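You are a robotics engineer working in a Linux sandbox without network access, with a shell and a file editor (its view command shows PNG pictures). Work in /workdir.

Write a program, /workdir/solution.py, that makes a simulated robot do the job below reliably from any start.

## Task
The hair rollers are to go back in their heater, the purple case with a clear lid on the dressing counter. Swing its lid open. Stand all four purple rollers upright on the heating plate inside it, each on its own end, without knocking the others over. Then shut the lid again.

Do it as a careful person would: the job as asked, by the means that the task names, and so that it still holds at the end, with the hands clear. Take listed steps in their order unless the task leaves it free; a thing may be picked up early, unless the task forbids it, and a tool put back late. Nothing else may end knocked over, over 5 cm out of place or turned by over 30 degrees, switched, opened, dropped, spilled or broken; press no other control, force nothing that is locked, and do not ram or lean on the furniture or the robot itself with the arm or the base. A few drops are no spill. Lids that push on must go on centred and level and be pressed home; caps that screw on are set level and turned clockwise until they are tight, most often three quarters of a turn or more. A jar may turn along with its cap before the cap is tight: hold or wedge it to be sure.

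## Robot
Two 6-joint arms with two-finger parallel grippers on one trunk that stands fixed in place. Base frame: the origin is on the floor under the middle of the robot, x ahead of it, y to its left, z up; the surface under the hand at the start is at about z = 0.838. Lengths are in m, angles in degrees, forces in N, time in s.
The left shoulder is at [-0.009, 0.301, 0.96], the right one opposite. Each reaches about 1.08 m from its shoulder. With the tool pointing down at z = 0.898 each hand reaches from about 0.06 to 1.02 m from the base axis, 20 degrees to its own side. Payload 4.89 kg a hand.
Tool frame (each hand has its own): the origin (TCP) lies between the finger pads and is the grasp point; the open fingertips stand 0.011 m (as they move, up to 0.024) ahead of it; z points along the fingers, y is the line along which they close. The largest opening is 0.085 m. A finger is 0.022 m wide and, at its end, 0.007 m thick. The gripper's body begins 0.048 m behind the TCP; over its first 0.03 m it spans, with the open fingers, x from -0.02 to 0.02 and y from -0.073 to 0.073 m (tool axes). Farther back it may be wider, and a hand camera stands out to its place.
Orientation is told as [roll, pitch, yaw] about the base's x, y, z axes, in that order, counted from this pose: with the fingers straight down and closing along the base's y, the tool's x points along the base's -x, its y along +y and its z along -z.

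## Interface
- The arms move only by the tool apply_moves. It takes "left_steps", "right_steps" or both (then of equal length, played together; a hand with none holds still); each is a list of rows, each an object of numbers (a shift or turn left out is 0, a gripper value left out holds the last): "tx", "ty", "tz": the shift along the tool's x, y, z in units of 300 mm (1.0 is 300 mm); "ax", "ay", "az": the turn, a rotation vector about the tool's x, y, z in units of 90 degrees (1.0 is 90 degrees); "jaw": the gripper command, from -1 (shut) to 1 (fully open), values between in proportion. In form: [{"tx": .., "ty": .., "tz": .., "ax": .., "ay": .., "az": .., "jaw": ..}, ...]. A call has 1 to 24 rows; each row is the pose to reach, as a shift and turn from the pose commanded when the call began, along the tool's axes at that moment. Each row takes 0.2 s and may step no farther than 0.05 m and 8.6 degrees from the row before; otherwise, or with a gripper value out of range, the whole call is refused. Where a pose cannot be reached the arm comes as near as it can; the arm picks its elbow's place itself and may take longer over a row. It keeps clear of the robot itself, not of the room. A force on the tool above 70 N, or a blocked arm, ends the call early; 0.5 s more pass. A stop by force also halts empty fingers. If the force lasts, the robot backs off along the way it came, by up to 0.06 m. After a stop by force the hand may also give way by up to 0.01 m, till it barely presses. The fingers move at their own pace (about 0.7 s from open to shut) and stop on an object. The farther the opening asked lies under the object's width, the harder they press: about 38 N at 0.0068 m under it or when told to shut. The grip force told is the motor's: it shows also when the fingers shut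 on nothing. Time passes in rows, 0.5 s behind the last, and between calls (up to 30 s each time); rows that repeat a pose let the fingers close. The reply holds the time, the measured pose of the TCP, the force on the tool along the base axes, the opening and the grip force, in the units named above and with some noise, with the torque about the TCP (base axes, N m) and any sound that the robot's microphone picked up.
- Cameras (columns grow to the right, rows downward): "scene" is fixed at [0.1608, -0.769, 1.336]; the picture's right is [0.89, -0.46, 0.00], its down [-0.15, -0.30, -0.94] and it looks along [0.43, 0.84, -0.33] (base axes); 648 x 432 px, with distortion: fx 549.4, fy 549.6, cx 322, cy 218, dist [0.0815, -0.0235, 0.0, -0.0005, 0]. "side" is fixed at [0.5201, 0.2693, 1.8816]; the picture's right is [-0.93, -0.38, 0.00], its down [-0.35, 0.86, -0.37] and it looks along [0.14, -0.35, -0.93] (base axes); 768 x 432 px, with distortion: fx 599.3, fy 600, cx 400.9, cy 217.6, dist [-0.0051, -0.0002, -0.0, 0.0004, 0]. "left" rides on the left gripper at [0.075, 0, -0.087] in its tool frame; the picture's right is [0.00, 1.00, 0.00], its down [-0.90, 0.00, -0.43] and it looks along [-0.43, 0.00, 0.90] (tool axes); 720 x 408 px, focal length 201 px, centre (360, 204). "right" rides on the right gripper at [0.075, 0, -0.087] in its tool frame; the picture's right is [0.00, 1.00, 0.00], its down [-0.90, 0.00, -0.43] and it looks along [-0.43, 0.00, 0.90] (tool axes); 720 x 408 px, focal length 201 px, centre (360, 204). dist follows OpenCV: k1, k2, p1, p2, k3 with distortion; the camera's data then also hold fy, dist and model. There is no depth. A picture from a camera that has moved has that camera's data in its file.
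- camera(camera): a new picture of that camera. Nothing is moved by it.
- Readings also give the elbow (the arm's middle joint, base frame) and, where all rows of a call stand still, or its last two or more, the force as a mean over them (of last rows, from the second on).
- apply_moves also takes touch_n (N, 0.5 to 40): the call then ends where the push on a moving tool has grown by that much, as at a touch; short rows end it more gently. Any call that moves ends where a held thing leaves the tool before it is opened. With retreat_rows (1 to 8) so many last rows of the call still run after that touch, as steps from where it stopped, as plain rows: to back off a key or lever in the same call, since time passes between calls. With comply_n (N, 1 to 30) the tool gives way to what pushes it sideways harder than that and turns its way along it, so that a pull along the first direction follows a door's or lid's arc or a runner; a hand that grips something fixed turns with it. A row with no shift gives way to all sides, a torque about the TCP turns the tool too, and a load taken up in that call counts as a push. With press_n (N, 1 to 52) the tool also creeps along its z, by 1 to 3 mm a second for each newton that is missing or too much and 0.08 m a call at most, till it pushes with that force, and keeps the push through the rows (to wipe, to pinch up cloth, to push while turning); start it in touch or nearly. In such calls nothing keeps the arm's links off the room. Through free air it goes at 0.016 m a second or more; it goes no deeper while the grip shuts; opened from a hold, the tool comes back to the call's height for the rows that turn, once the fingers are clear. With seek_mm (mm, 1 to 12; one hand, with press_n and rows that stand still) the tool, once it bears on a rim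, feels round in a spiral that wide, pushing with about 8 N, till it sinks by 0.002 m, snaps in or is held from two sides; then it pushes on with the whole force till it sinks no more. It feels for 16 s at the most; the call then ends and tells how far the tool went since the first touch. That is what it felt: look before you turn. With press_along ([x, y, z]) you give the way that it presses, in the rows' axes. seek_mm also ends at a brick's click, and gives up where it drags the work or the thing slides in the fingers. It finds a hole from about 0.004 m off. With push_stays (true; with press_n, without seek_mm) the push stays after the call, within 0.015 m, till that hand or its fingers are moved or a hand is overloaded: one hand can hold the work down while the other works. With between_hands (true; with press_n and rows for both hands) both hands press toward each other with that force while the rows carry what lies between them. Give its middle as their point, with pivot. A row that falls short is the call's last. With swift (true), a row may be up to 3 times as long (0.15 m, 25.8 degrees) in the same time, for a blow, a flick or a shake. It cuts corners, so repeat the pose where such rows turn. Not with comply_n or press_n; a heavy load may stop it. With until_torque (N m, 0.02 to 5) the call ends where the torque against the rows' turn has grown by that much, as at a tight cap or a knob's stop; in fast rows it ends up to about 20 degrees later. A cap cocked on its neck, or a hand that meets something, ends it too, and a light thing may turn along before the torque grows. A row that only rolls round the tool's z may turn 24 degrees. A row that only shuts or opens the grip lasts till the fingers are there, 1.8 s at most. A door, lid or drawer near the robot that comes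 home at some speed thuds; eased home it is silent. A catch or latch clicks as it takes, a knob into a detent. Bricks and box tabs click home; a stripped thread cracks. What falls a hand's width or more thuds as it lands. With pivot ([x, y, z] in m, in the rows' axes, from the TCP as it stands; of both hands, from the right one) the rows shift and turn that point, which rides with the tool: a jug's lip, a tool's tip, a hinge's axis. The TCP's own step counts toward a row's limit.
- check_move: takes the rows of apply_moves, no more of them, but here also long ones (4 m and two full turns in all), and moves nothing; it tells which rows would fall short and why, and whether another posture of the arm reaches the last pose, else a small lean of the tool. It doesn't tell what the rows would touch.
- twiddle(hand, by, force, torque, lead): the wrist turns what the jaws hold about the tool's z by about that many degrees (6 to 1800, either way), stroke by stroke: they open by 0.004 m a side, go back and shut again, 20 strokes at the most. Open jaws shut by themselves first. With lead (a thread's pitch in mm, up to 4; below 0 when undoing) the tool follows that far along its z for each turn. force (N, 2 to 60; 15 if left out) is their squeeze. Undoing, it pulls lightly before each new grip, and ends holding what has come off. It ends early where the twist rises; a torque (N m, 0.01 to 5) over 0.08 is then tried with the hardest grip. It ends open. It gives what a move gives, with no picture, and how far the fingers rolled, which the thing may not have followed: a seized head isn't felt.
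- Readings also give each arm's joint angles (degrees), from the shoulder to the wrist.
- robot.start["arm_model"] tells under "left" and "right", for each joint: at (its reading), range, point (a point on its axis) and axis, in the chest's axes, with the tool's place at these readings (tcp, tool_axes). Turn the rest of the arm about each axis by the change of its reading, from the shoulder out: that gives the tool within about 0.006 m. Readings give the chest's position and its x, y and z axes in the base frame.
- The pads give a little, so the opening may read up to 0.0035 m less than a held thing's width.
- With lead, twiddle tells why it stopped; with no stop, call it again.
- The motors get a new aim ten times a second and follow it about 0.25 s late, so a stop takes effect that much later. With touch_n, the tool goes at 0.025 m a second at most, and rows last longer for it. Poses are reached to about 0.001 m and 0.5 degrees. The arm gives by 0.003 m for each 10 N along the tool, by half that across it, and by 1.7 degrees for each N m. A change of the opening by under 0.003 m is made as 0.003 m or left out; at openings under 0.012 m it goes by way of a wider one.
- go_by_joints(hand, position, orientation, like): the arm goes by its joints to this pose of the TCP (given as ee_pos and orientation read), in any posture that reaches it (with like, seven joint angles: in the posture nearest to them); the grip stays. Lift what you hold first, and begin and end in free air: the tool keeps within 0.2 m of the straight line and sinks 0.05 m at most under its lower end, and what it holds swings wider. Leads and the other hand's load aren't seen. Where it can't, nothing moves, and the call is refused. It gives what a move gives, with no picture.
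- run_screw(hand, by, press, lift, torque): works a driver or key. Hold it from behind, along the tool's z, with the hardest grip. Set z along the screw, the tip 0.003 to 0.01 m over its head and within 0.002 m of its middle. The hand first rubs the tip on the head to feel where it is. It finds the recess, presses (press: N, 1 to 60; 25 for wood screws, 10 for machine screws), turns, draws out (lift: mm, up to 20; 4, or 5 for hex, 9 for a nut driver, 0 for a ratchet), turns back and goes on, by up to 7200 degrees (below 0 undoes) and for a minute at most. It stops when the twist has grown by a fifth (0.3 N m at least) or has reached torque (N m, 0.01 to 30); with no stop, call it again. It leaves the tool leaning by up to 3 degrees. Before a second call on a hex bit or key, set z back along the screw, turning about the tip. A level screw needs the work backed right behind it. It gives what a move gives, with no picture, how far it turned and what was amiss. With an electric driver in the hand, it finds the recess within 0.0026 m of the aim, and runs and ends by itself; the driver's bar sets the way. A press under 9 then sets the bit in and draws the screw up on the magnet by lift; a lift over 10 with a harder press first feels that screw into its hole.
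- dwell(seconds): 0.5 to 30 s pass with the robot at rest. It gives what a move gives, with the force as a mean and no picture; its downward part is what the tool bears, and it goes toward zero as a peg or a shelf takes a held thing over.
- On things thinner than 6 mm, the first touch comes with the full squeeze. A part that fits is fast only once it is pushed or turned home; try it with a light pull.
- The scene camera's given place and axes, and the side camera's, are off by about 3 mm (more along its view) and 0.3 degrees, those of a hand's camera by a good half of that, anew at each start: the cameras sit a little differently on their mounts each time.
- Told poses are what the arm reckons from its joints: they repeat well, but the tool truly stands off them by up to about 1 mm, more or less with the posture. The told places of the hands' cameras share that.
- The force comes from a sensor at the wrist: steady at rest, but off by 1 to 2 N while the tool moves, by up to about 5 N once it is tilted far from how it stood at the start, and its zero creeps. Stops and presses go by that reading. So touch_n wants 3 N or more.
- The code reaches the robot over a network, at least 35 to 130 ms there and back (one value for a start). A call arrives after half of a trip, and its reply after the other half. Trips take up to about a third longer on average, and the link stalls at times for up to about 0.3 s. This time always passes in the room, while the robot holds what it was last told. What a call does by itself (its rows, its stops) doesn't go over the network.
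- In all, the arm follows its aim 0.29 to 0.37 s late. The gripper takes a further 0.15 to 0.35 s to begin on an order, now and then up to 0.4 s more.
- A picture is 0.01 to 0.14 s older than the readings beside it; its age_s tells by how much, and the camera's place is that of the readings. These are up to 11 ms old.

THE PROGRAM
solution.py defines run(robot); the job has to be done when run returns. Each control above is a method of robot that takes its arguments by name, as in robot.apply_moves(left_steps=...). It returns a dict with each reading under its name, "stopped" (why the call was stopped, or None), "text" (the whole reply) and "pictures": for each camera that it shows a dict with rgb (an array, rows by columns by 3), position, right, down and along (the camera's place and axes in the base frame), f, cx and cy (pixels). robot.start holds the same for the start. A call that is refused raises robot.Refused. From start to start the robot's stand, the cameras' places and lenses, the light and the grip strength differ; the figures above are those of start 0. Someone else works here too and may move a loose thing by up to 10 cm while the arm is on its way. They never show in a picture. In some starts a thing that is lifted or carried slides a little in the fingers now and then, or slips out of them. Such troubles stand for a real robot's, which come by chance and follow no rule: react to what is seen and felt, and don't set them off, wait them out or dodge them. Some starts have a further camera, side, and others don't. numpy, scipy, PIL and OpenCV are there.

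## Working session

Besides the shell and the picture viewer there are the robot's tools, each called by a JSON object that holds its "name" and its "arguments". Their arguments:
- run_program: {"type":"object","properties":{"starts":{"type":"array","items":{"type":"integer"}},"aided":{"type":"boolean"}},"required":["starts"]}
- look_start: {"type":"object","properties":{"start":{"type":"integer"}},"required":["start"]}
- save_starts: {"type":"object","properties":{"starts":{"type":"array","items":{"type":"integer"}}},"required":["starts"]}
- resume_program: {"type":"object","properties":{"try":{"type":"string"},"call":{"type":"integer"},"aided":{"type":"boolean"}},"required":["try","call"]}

Start 0 reads:
clock: 0.0
left_ee_pos: [0.3805, 0.0807, 1.2969]
left_orientation: [0.1, -0.1, 0.0]
left_force: [0.0, 0.0, 0.0]
left_ft_torque: [0.0, 0.0, 0.0]
left_opening: 0.0851
left_finger_force: 0.2
left_joint angles: [30.0, -1.8, 0.0, 68.7, 66.9, 90.2, 30.1]
left_elbow: [0.045, 0.421, 1.3851]
right_ee_pos: [0.4352, -0.1886, 1.2274]
right_orientation: [0.1, -0.2, 0.1]
right_force: [0.0, 0.0, 0.0]
right_ft_torque: [0.0, 0.0, 0.0]
right_opening: 0.0851
right_finger_force: 0.0
right_joint angles: [13.9, -8.5, 0.0, 85.4, 77.1, 89.9, 13.8]
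right_elbow: [-0.003, -0.4281, 1.3799]
chest position: [0.0, -0.0, 0.9601]
chest axes: [[1.0, 0.0, 0.0], [0.0, 1.0, 0.0], [0.0, 0.0, 1.0]]
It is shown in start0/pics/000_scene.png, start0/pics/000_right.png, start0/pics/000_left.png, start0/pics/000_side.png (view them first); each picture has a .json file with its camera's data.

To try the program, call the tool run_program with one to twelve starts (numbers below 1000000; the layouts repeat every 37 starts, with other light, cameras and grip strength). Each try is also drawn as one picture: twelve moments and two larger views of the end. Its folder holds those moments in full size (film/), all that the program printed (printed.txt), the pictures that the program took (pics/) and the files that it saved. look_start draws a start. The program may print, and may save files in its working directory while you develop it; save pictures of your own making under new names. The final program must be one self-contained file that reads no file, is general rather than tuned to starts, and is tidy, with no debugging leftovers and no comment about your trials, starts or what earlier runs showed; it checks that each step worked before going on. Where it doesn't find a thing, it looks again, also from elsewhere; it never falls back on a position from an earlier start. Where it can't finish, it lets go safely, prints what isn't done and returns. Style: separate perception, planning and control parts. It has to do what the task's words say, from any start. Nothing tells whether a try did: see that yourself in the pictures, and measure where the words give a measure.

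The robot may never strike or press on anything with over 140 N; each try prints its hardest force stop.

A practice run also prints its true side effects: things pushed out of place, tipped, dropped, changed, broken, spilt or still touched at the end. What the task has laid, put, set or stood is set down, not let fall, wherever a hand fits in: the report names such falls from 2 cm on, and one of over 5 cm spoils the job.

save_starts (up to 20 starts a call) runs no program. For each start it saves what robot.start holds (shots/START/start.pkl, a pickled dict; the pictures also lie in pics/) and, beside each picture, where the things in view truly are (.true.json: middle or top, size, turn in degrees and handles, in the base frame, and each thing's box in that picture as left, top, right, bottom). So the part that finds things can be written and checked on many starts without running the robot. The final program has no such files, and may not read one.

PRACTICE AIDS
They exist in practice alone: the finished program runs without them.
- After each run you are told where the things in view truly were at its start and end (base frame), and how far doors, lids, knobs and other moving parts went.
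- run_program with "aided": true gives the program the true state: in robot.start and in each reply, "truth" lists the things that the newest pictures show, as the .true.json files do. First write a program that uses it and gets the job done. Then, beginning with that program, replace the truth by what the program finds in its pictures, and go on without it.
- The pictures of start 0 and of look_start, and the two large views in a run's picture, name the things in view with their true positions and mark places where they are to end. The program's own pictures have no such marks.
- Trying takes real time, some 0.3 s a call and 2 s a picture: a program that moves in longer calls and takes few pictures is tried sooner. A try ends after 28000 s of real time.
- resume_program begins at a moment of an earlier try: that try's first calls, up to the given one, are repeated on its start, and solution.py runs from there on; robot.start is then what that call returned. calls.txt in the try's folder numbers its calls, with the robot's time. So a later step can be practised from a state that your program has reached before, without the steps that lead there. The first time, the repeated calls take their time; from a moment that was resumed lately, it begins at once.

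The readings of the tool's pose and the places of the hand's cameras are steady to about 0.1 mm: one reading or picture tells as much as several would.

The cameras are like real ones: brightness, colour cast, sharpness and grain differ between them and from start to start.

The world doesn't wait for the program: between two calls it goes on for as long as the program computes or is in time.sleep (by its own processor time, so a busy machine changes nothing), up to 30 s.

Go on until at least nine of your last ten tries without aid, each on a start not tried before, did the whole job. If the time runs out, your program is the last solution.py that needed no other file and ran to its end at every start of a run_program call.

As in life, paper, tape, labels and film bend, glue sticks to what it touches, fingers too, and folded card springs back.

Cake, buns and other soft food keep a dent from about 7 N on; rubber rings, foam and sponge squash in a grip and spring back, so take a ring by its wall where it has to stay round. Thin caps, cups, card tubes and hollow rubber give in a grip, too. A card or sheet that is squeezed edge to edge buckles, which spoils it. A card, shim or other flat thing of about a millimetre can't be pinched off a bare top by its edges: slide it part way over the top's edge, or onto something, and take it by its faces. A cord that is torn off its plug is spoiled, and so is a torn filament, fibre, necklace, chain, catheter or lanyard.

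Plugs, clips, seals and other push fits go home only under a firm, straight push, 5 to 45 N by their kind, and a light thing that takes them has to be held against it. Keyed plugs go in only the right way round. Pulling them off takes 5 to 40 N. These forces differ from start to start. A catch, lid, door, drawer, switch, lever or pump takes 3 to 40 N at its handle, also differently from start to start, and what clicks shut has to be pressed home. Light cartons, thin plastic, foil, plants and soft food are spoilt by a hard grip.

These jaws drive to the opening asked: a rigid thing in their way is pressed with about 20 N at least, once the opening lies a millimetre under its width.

```bash
cd /workdir; ls -laR . | head -60; cat start0/pics/*.json; nproc; python3 -c "import cv2, scipy, numpy; print(cv2.__version__, scipy.__version__, numpy.__version__)"
```

```text
.:
total 16
drwxr-xr-x  4 agent agent 4096 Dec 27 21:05 .
drwxr-xr-x 22 root  root  4096 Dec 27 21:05 ..
drwxr-xr-x  2 agent agent 4096 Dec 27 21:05 pics
drwxr-xr-x  3 agent agent 4096 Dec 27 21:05 start0

./pics:
total 8
drwxr-xr-x 2 agent agent 4096 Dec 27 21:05 .
drwxr-xr-x 4 agent agent 4096 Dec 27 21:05 ..

./start0:
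total 12
drwxr-xr-x 3 agent agent 4096 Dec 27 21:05 .
drwxr-xr-x 4 agent agent 4096 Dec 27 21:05 ..
drwxr-xr-x 2 agent agent 4096 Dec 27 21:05 pics

./start0/pics:
total 2052
drwxr-xr-x 2 agent agent   4096 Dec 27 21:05 .
drwxr-xr-x 3 agent agent   4096 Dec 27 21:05 ..
-rw-r--r-- 1 agent agent    193 Jan  1  1970 000_left.json
-rw-r--r-- 1 agent agent 489225 Jan  1  1970 000_left.png
-rw-r--r-- 1 agent agent    194 Jan  1  1970 000_right.json
-rw-r--r-- 1 agent agent 515532 Jan  1  1970 000_right.png
-rw-r--r-- 1 agent agent    273 Jan  1  1970 000_scene.json
-rw-r--r-- 1 agent agent 434823 Jan  1  1970 000_scene.png
-rw-r--r-- 1 agent agent    276 Jan  1  1970 000_side.json
-rw-r--r-- 1 agent agent 630628 Jan  1  1970 000_side.png
{"position": [0.3047, 0.0806, 1.384], "right": [0.0003, 1.0, 0.002], "down": [0.9015, -0.0011, 0.4328], "along": [0.4328, 0.0016, -0.9015], "f": 201.2, "cx": 360.0, "cy": 204.0, "age_s": 0.054}{"position": [0.3586, -0.1881, 1.3142], "right": [-0.0001, 1.0, 0.0014], "down": [0.901, -0.0005, 0.4337], "along": [0.4337, 0.0014, -0.901], "f": 201.2, "cx": 360.0, "cy": 204.0, "age_s": 0.03}{"position": [0.1608, -0.769, 1.336], "right": [0.8883, -0.4592, 0.0], "down": [-0.1532, -0.2964, -0.9427], "along": [0.4329, 0.8374, -0.3337], "f": 549.4, "cx": 322.0, "cy": 218.0, "fy": 549.6, "dist": [0.0815, -0.0235, 0.0, -0.0005, 0], "model": "radial", "age_s": 0.113}{"position": [0.5201, 0.2693, 1.8816], "right": [-0.9265, -0.3764, 0.0], "down": [-0.3491, 0.8593, -0.3738], "along": [0.1407, -0.3463, -0.9275], "f": 599.3, "cx": 400.9, "cy": 217.6, "fy": 600.0, "dist": [-0.0051, -0.0002, -0.0, 0.0004, 0], "model": "radial", "age_s": 0.065}2
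4.12.0 1.16.1 2.3.5
```

View /workdir/start0/pics/000_scene.png

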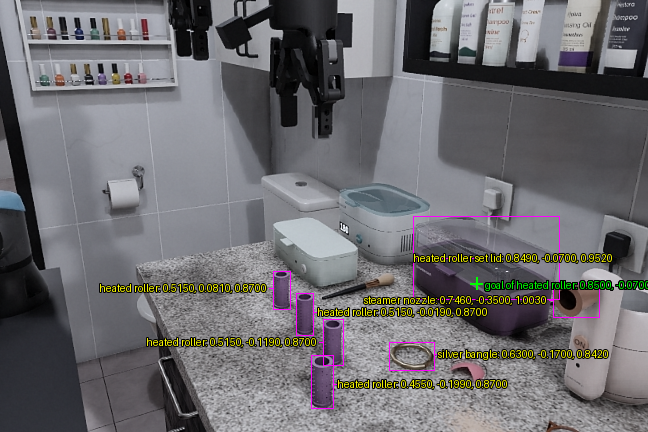

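View /workdir/start0/pics/000_right.png

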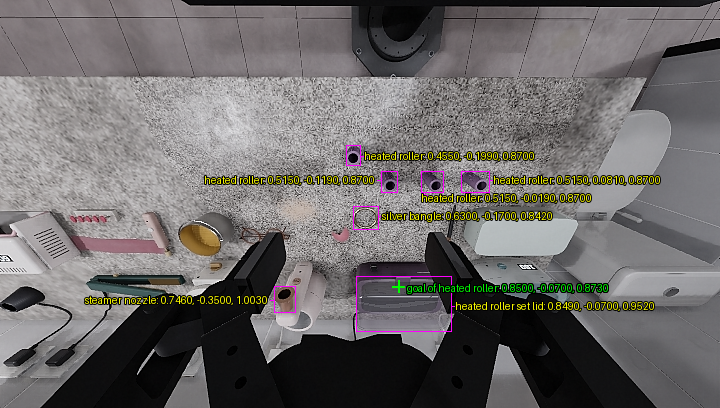

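View /workdir/start0/pics/000_left.png

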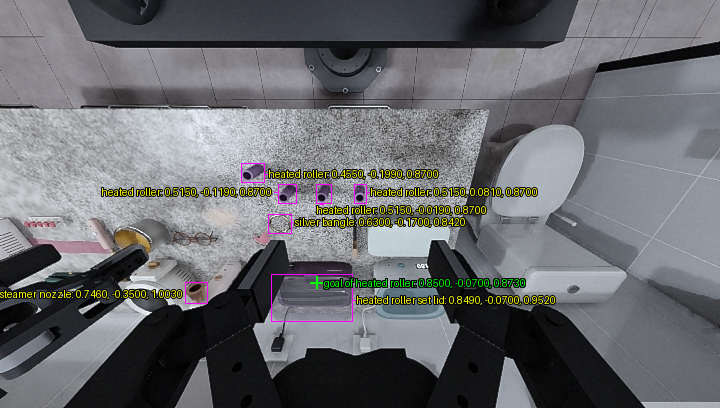

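View /workdir/start0/pics/000_side.png

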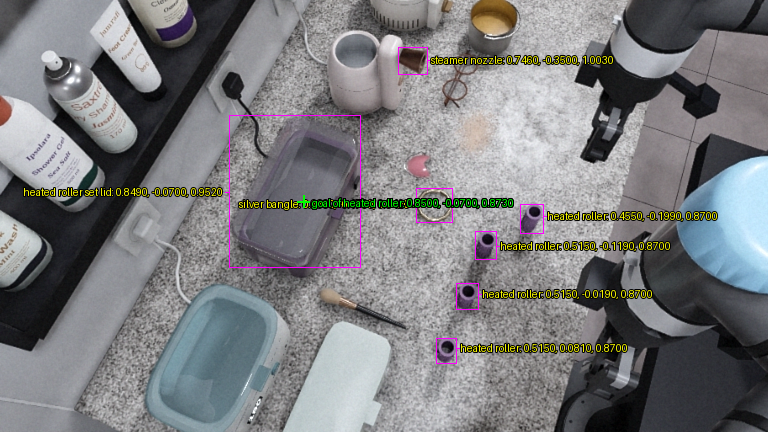

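{"name": "save_starts", "arguments": {"starts": [0,1,2,3,4,5,6,7,8,9,10,11,12,13,14,15,16,17,18,19]}}

```text
shots/0: start.pkl, pics/000_scene.true.json, pics/000_right.true.json, pics/000_left.true.json, pics/000_side.true.json
shots/1: start.pkl, pics/000_scene.true.json, pics/000_right.true.json, pics/000_left.true.json, pics/000_side.true.json
shots/2: start.pkl, pics/000_scene.true.json, pics/000_right.true.json, pics/000_left.true.json, pics/000_side.true.json
shots/3: start.pkl, pics/000_scene.true.json, pics/000_right.true.json, pics/000_left.true.json, pics/000_side.true.json
shots/4: start.pkl, pics/000_scene.true.json, pics/000_right.true.json, pics/000_left.true.json, pics/000_side.true.json
shots/5: start.pkl, pics/000_scene.true.json, pics/000_right.true.json, pics/000_left.true.json, pics/000_side.true.json
shots/6: start.pkl, pics/000_scene.true.json, pics/000_right.true.json, pics/000_left.true.json, pics/000_side.true.json
shots/7: start.pkl, pics/000_scene.true.json, pics/000_right.true.json, pics/000_left.true.json, pics/000_side.true.json
shots/8: start.pkl, pics/000_scene.true.json, pics/000_right.true.json, pics/000_left.true.json, pics/000_side.true.json
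shots/9: start.pkl, pics/000_scene.true.json, pics/000_right.true.json, pics/000_left.true.json, pics/000_side.true.json
shots/10: start.pkl, pics/000_scene.true.json, pics/000_right.true.json, pics/000_left.true.json, pics/000_side.true.json
shots/11: start.pkl, pics/000_scene.true.json, pics/000_right.true.json, pics/000_left.true.json, pics/000_side.true.json
shots/12: start.pkl, pics/000_scene.true.json, pics/000_right.true.json, pics/000_left.true.json, pics/000_side.true.json
shots/13: start.pkl, pics/000_scene.true.json, pics/000_right.true.json, pics/000_left.true.json, pics/000_side.true.json
shots/14: start.pkl, pics/000_scene.true.json, pics/000_right.true.json, pics/000_left.true.json, pics/000_side.true.json
shots/15: start.pkl, pics/000_scene.true.json, pics/000_right.true.json, pics/000_left.true.json, pics/000_side.true.json
shots/16: start.pkl, pics/000_scene.true.json, pics/000_right.true.json, pics/000_left.true.json, pics/000_side.true.json
shots/17: start.pkl, pics/000_scene.true.json, pics/000_right.true.json, pics/000_left.true.json, pics/000_side.true.json
shots/18: start.pkl, pics/000_scene.true.json, pics/000_right.true.json, pics/000_left.true.json, pics/000_side.true.json
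shots/19: start.pkl, pics/000_scene.true.json, pics/000_right.true.json, pics/000_left.true.json, pics/000_side.true.json
```

```bash
cd /workdir; ls shots/0 shots/0/pics; cat shots/0/pics/000_scene.true.json; echo; python3 -c "
import pickle
s=pickle.load(open('shots/0/start.pkl','rb'))
for k,v in s.items():
    if k=='pictures':
        for c,p in v.items(): print(c,{a:(b.shape if a=='rgb' else b) for a,b in p.items()})
    else: print(k,repr(v))
"
```

```text
shots/0:
pics
start.pkl

shots/0/pics:
000_left.json
000_left.png
000_left.true.json
000_right.json
000_right.png
000_right.true.json
000_scene.json
000_scene.png
000_scene.true.json
000_side.json
000_side.png
000_side.true.json
{"time_s": 0.0, "things": [{"name": "heated roller set lid", "centre": [0.849, -0.07, 0.952], "handles": [[0.77, -0.07, 0.918]], "moves": "turns", "axis": [0.0, 1.0, 0.0], "pivot": [0.922, -0.07, 0.914], "now": -0.0, "shut_open": [0.0, 105.0], "box": [413, 216, 559, 299]}, {"name": "heated roller", "centre": [0.515, 0.081, 0.87], "size": [0.03, 0.03, 0.064], "yaw": -90.0, "tilt": 0, "foot_top_z": [0.838, 0.902], "box": [273, 271, 290, 309]}, {"name": "roller set's heating plate", "top": [0.85, -0.07, 0.873], "size": [0.216, 0.11], "yaw": -90.0}, {"name": "heated roller", "centre": [0.515, -0.019, 0.87], "size": [0.03, 0.03, 0.064], "yaw": -90.0, "tilt": 0, "foot_top_z": [0.838, 0.902], "box": [296, 293, 313, 335]}, {"name": "heated roller", "centre": [0.515, -0.119, 0.87], "size": [0.03, 0.03, 0.064], "yaw": -90.0, "tilt": 0, "foot_top_z": [0.838, 0.902], "box": [323, 319, 343, 365]}, {"name": "heated roller", "centre": [0.455, -0.199, 0.87], "size": [0.03, 0.03, 0.064], "yaw": -90.0, "tilt": 0, "foot_top_z": [0.838, 0.902], "box": [311, 355, 333, 408]}, {"name": "steamer nozzle", "centre":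 [0.746, -0.35, 1.003], "handles": [[0.745, -0.35, 1.003]], "moves": "turns", "axis": [0.0, 1.0, 0.0], "pivot": [0.775, -0.35, 1.003], "now": -0.0, "shut_open": [0.0, 30.0], "box": [553, 283, 599, 317]}, {"name": "silver bangle", "centre": [0.63, -0.17, 0.842], "size": [0.074, 0.074, 0.011], "yaw": -90.0, "tilt": 0, "foot_top_z": [0.836, 0.848], "box": [389, 342, 434, 370]}]}
stopped None
text 'clock: 0.0\nleft_ee_pos: [0.3805, 0.0807, 1.2969]\nleft_orientation: [0.1, -0.1, 0.0]\nleft_force: [0.0, 0.0, 0.0]\nleft_ft_torque: [0.0, 0.0, 0.0]\nleft_opening: 0.0851\nleft_finger_force: 0.2\nleft_joint angles: [30.0, -1.8, 0.0, 68.7, 66.9, 90.2, 30.1]\nleft_elbow: [0.045, 0.421, 1.3851]\nright_ee_pos: [0.4352, -0.1886, 1.2274]\nright_orientation: [0.1, -0.2, 0.1]\nright_force: [0.0, 0.0, 0.0]\nright_ft_torque: [0.0, 0.0, 0.0]\nright_opening: 0.0851\nright_finger_force: 0.0\nright_joint angles: [13.9, -8.5, 0.0, 85.4, 77.1, 89.9, 13.8]\nright_elbow: [-0.003, -0.4281, 1.3799]\nchest position: [0.0, -0.0, 0.9601]\nchest axes: [[1.0, 0.0, 0.0], [0.0, 1.0, 0.0], [0.0, 0.0, 1.0]]'
clock 0.0
left_ee_pos [0.3805, 0.0807, 1.2969]
left_orientation [0.1, -0.1, 0.0]
left_force [0.0, 0.0, 0.0]
left_ft_torque [0.0, 0.0, 0.0]
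left_opening 0.0851
left_finger_force 0.2
left_joint angles [30.0, -1.8, 0.0, 68.7, 66.9, 90.2, 30.1]
left_elbow [0.045, 0.421, 1.3851]
right_ee_pos [0.4352, -0.1886, 1.2274]
right_orientation [0.1, -0.2, 0.1]
right_force [0.0, 0.0, 0.0]
right_ft_torque [0.0, 0.0, 0.0]
right_opening 0.0851
right_finger_force 0.0
right_joint angles [13.9, -8.5, 0.0, 85.4, 77.1, 89.9, 13.8]
right_elbow [-0.003, -0.4281, 1.3799]
chest position [0.0, -0.0, 0.9601]
chest axes [[1.0, 0.0, 0.0], [0.0, 1.0, 0.0], [0.0, 0.0, 1.0]]
scene {'position': array([ 0.1608, -0.769 ,  1.336 ]), 'right': array([ 0.8883, -0.4592,  0.    ]), 'down': array([-0.1532, -0.2964, -0.9427]), 'along': array([ 0.4329,  0.8374, -0.3337]), 'f': 549.4, 'cx': 322.0, 'cy': 218.0, 'fy': 549.6, 'dist': array([ 0.0815, -0.0235,  0.    , -0.0005,  0.    ]), 'model': 'radial', 'age_s': 0.113, 'rgb': (432, 648, 3)}
right {'position': array([ 0.3586, -0.1881,  1.3142]), 'right': array([-1.0e-04,  1.0e+00,  1.4e-03]), 'down': array([ 9.010e-01, -5.000e-04,  4.337e-01]), 'along': array([ 0.4337,  0.0014, -0.901 ]), 'f': 201.2, 'cx': 360.0, 'cy': 204.0, 'age_s': 0.03, 'rgb': (408, 720, 3)}
left {'position': array([0.3047, 0.0806, 1.384 ]), 'right': array([3.e-04, 1.e+00, 2.e-03]), 'down': array([ 0.9015, -0.0011,  0.4328]), 'along': array([ 0.4328,  0.0016, -0.9015]), 'f': 201.2, 'cx': 360.0, 'cy': 204.0, 'age_s': 0.054, 'rgb': (408, 720, 3)}
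side {'position': array([0.5201, 0.2693, 1.8816]), 'right': array([-0.9265, -0.3764,  0.    ]), 'down': array([-0.3491,  0.8593, -0.3738]), 'along': array([ 0.1407, -0.3463, -0.9275]), 'f': 599.3, 'cx': 400.9, 'cy': 217.6, 'fy': 600.0, 'dist': array([-0.0051, -0.0002, -0.    ,  0.0004,  0.    ]), 'model': 'radial', 'age_s': 0.065, 'rgb': (432, 768, 3)}
arm_model {'left': {'at': [30.04, -1.83, 0.0, 68.69, 66.88, 90.16, 30.06], 'range': [[-170.0, 170.0], [-95.0, 112.0], [0.0, 0.0], [2.0, 164.0], [-66.0, 273.0], [-170.0, 170.0], [-175.0, 175.0]], 'point': [[0.06, 0.42, 0.0], [-0.0091, 0.3005, 0.0], [-0.0091, 0.3005, 0.0], [0.0447, 0.4207, 0.4248], [0.3568, 0.2403, 0.5789], [0.2932, 0.1304, 0.5789], [0.38, 0.0805, 0.4789]], 'axis': [[0.0, 0.0, -1.0], [0.5006, 0.8657, 0.0], [0.0, 0.0, 0.0], [0.5006, 0.8657, 0.0], [-0.5006, -0.8657, 0.0], [0.8657, -0.5006, 0.0005], [-0.0018, -0.0022, 1.0]], 'slides': [False, False, False, False, False, False, False], 'tcp': [0.3802, 0.0808, 0.3369], 'tool_axes': [[-1.0, -0.0004, -0.0018], [-0.0004, 1.0, 0.0022], [0.0018, 0.0022, -1.0]]}, 'right': {'at': [13.92, -8.52, 0.0, 85.44, 77.11, 89.94, 13.84], 'range': [[-170.0, 170.0], [-95.0, 112.0], [0.0, 0.0], [2.0, 164.0], [-66.0, 273.0], [-170.0, 170.0], [-175.0, 175.0]], 'point': [[0.06, -0.42, 0.0], [0.0268, -0.2861, 0.0], [0.0268, -0.2861, 0.0], [-0.0028, -0.4284, 0.4203], [0.3678, -0.3365, 0.509], [0.3373, -0.2132, 0.509], [0.4346, -0.189, 0.4093]], 'axis': [[0.0, 0.0, 1.0], [-0.2405, 0.9706, 0.0], [0.0, 0.0, 0.0], [-0.2405, 0.9706, 0.0], [0.2405, -0.9706, 0.0], [-0.9706, -0.2405, -0.0034], [0.003, 0.0019, -1.0]], 'slides': [False, False, False, False, False, False, False], 'tcp': [0.4351, -0.1887, 0.2673], 'tool_axes': [[-1.0, -0.0013, -0.003], [-0.0013, 1.0, 0.0019], [0.003, 0.0019, -1.0]]}}
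```

{"name": "save_starts", "arguments": {"starts": [20,21,22,23,24,25,26,27,28,29,30,31,32,33,34,35,36]}}

```text
shots/20: start.pkl, pics/000_scene.true.json, pics/000_right.true.json, pics/000_left.true.json, pics/000_side.true.json
shots/21: start.pkl, pics/000_scene.true.json, pics/000_right.true.json, pics/000_left.true.json, pics/000_side.true.json
shots/22: start.pkl, pics/000_scene.true.json, pics/000_right.true.json, pics/000_left.true.json, pics/000_side.true.json
shots/23: start.pkl, pics/000_scene.true.json, pics/000_right.true.json, pics/000_left.true.json, pics/000_side.true.json
shots/24: start.pkl, pics/000_scene.true.json, pics/000_right.true.json, pics/000_left.true.json, pics/000_side.true.json
shots/25: start.pkl, pics/000_scene.true.json, pics/000_right.true.json, pics/000_left.true.json, pics/000_side.true.json
shots/26: start.pkl, pics/000_scene.true.json, pics/000_right.true.json, pics/000_left.true.json, pics/000_side.true.json
shots/27: start.pkl, pics/000_scene.true.json, pics/000_right.true.json, pics/000_left.true.json, pics/000_side.true.json
shots/28: start.pkl, pics/000_scene.true.json, pics/000_right.true.json, pics/000_left.true.json, pics/000_side.true.json
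shots/29: start.pkl, pics/000_scene.true.json, pics/000_right.true.json, pics/000_left.true.json, pics/000_side.true.json
shots/30: start.pkl, pics/000_scene.true.json, pics/000_right.true.json, pics/000_left.true.json, pics/000_side.true.json
shots/31: start.pkl, pics/000_scene.true.json, pics/000_right.true.json, pics/000_left.true.json, pics/000_side.true.json
shots/32: start.pkl, pics/000_scene.true.json, pics/000_right.true.json, pics/000_left.true.json, pics/000_side.true.json
shots/33: start.pkl, pics/000_scene.true.json, pics/000_right.true.json, pics/000_left.true.json, pics/000_side.true.json
shots/34: start.pkl, pics/000_scene.true.json, pics/000_right.true.json, pics/000_left.true.json, pics/000_side.true.json
shots/35: start.pkl, pics/000_scene.true.json, pics/000_right.true.json, pics/000_left.true.json, pics/000_side.true.json
shots/36: start.pkl, pics/000_scene.true.json, pics/000_right.true.json, pics/000_left.true.json, pics/000_side.true.json
```

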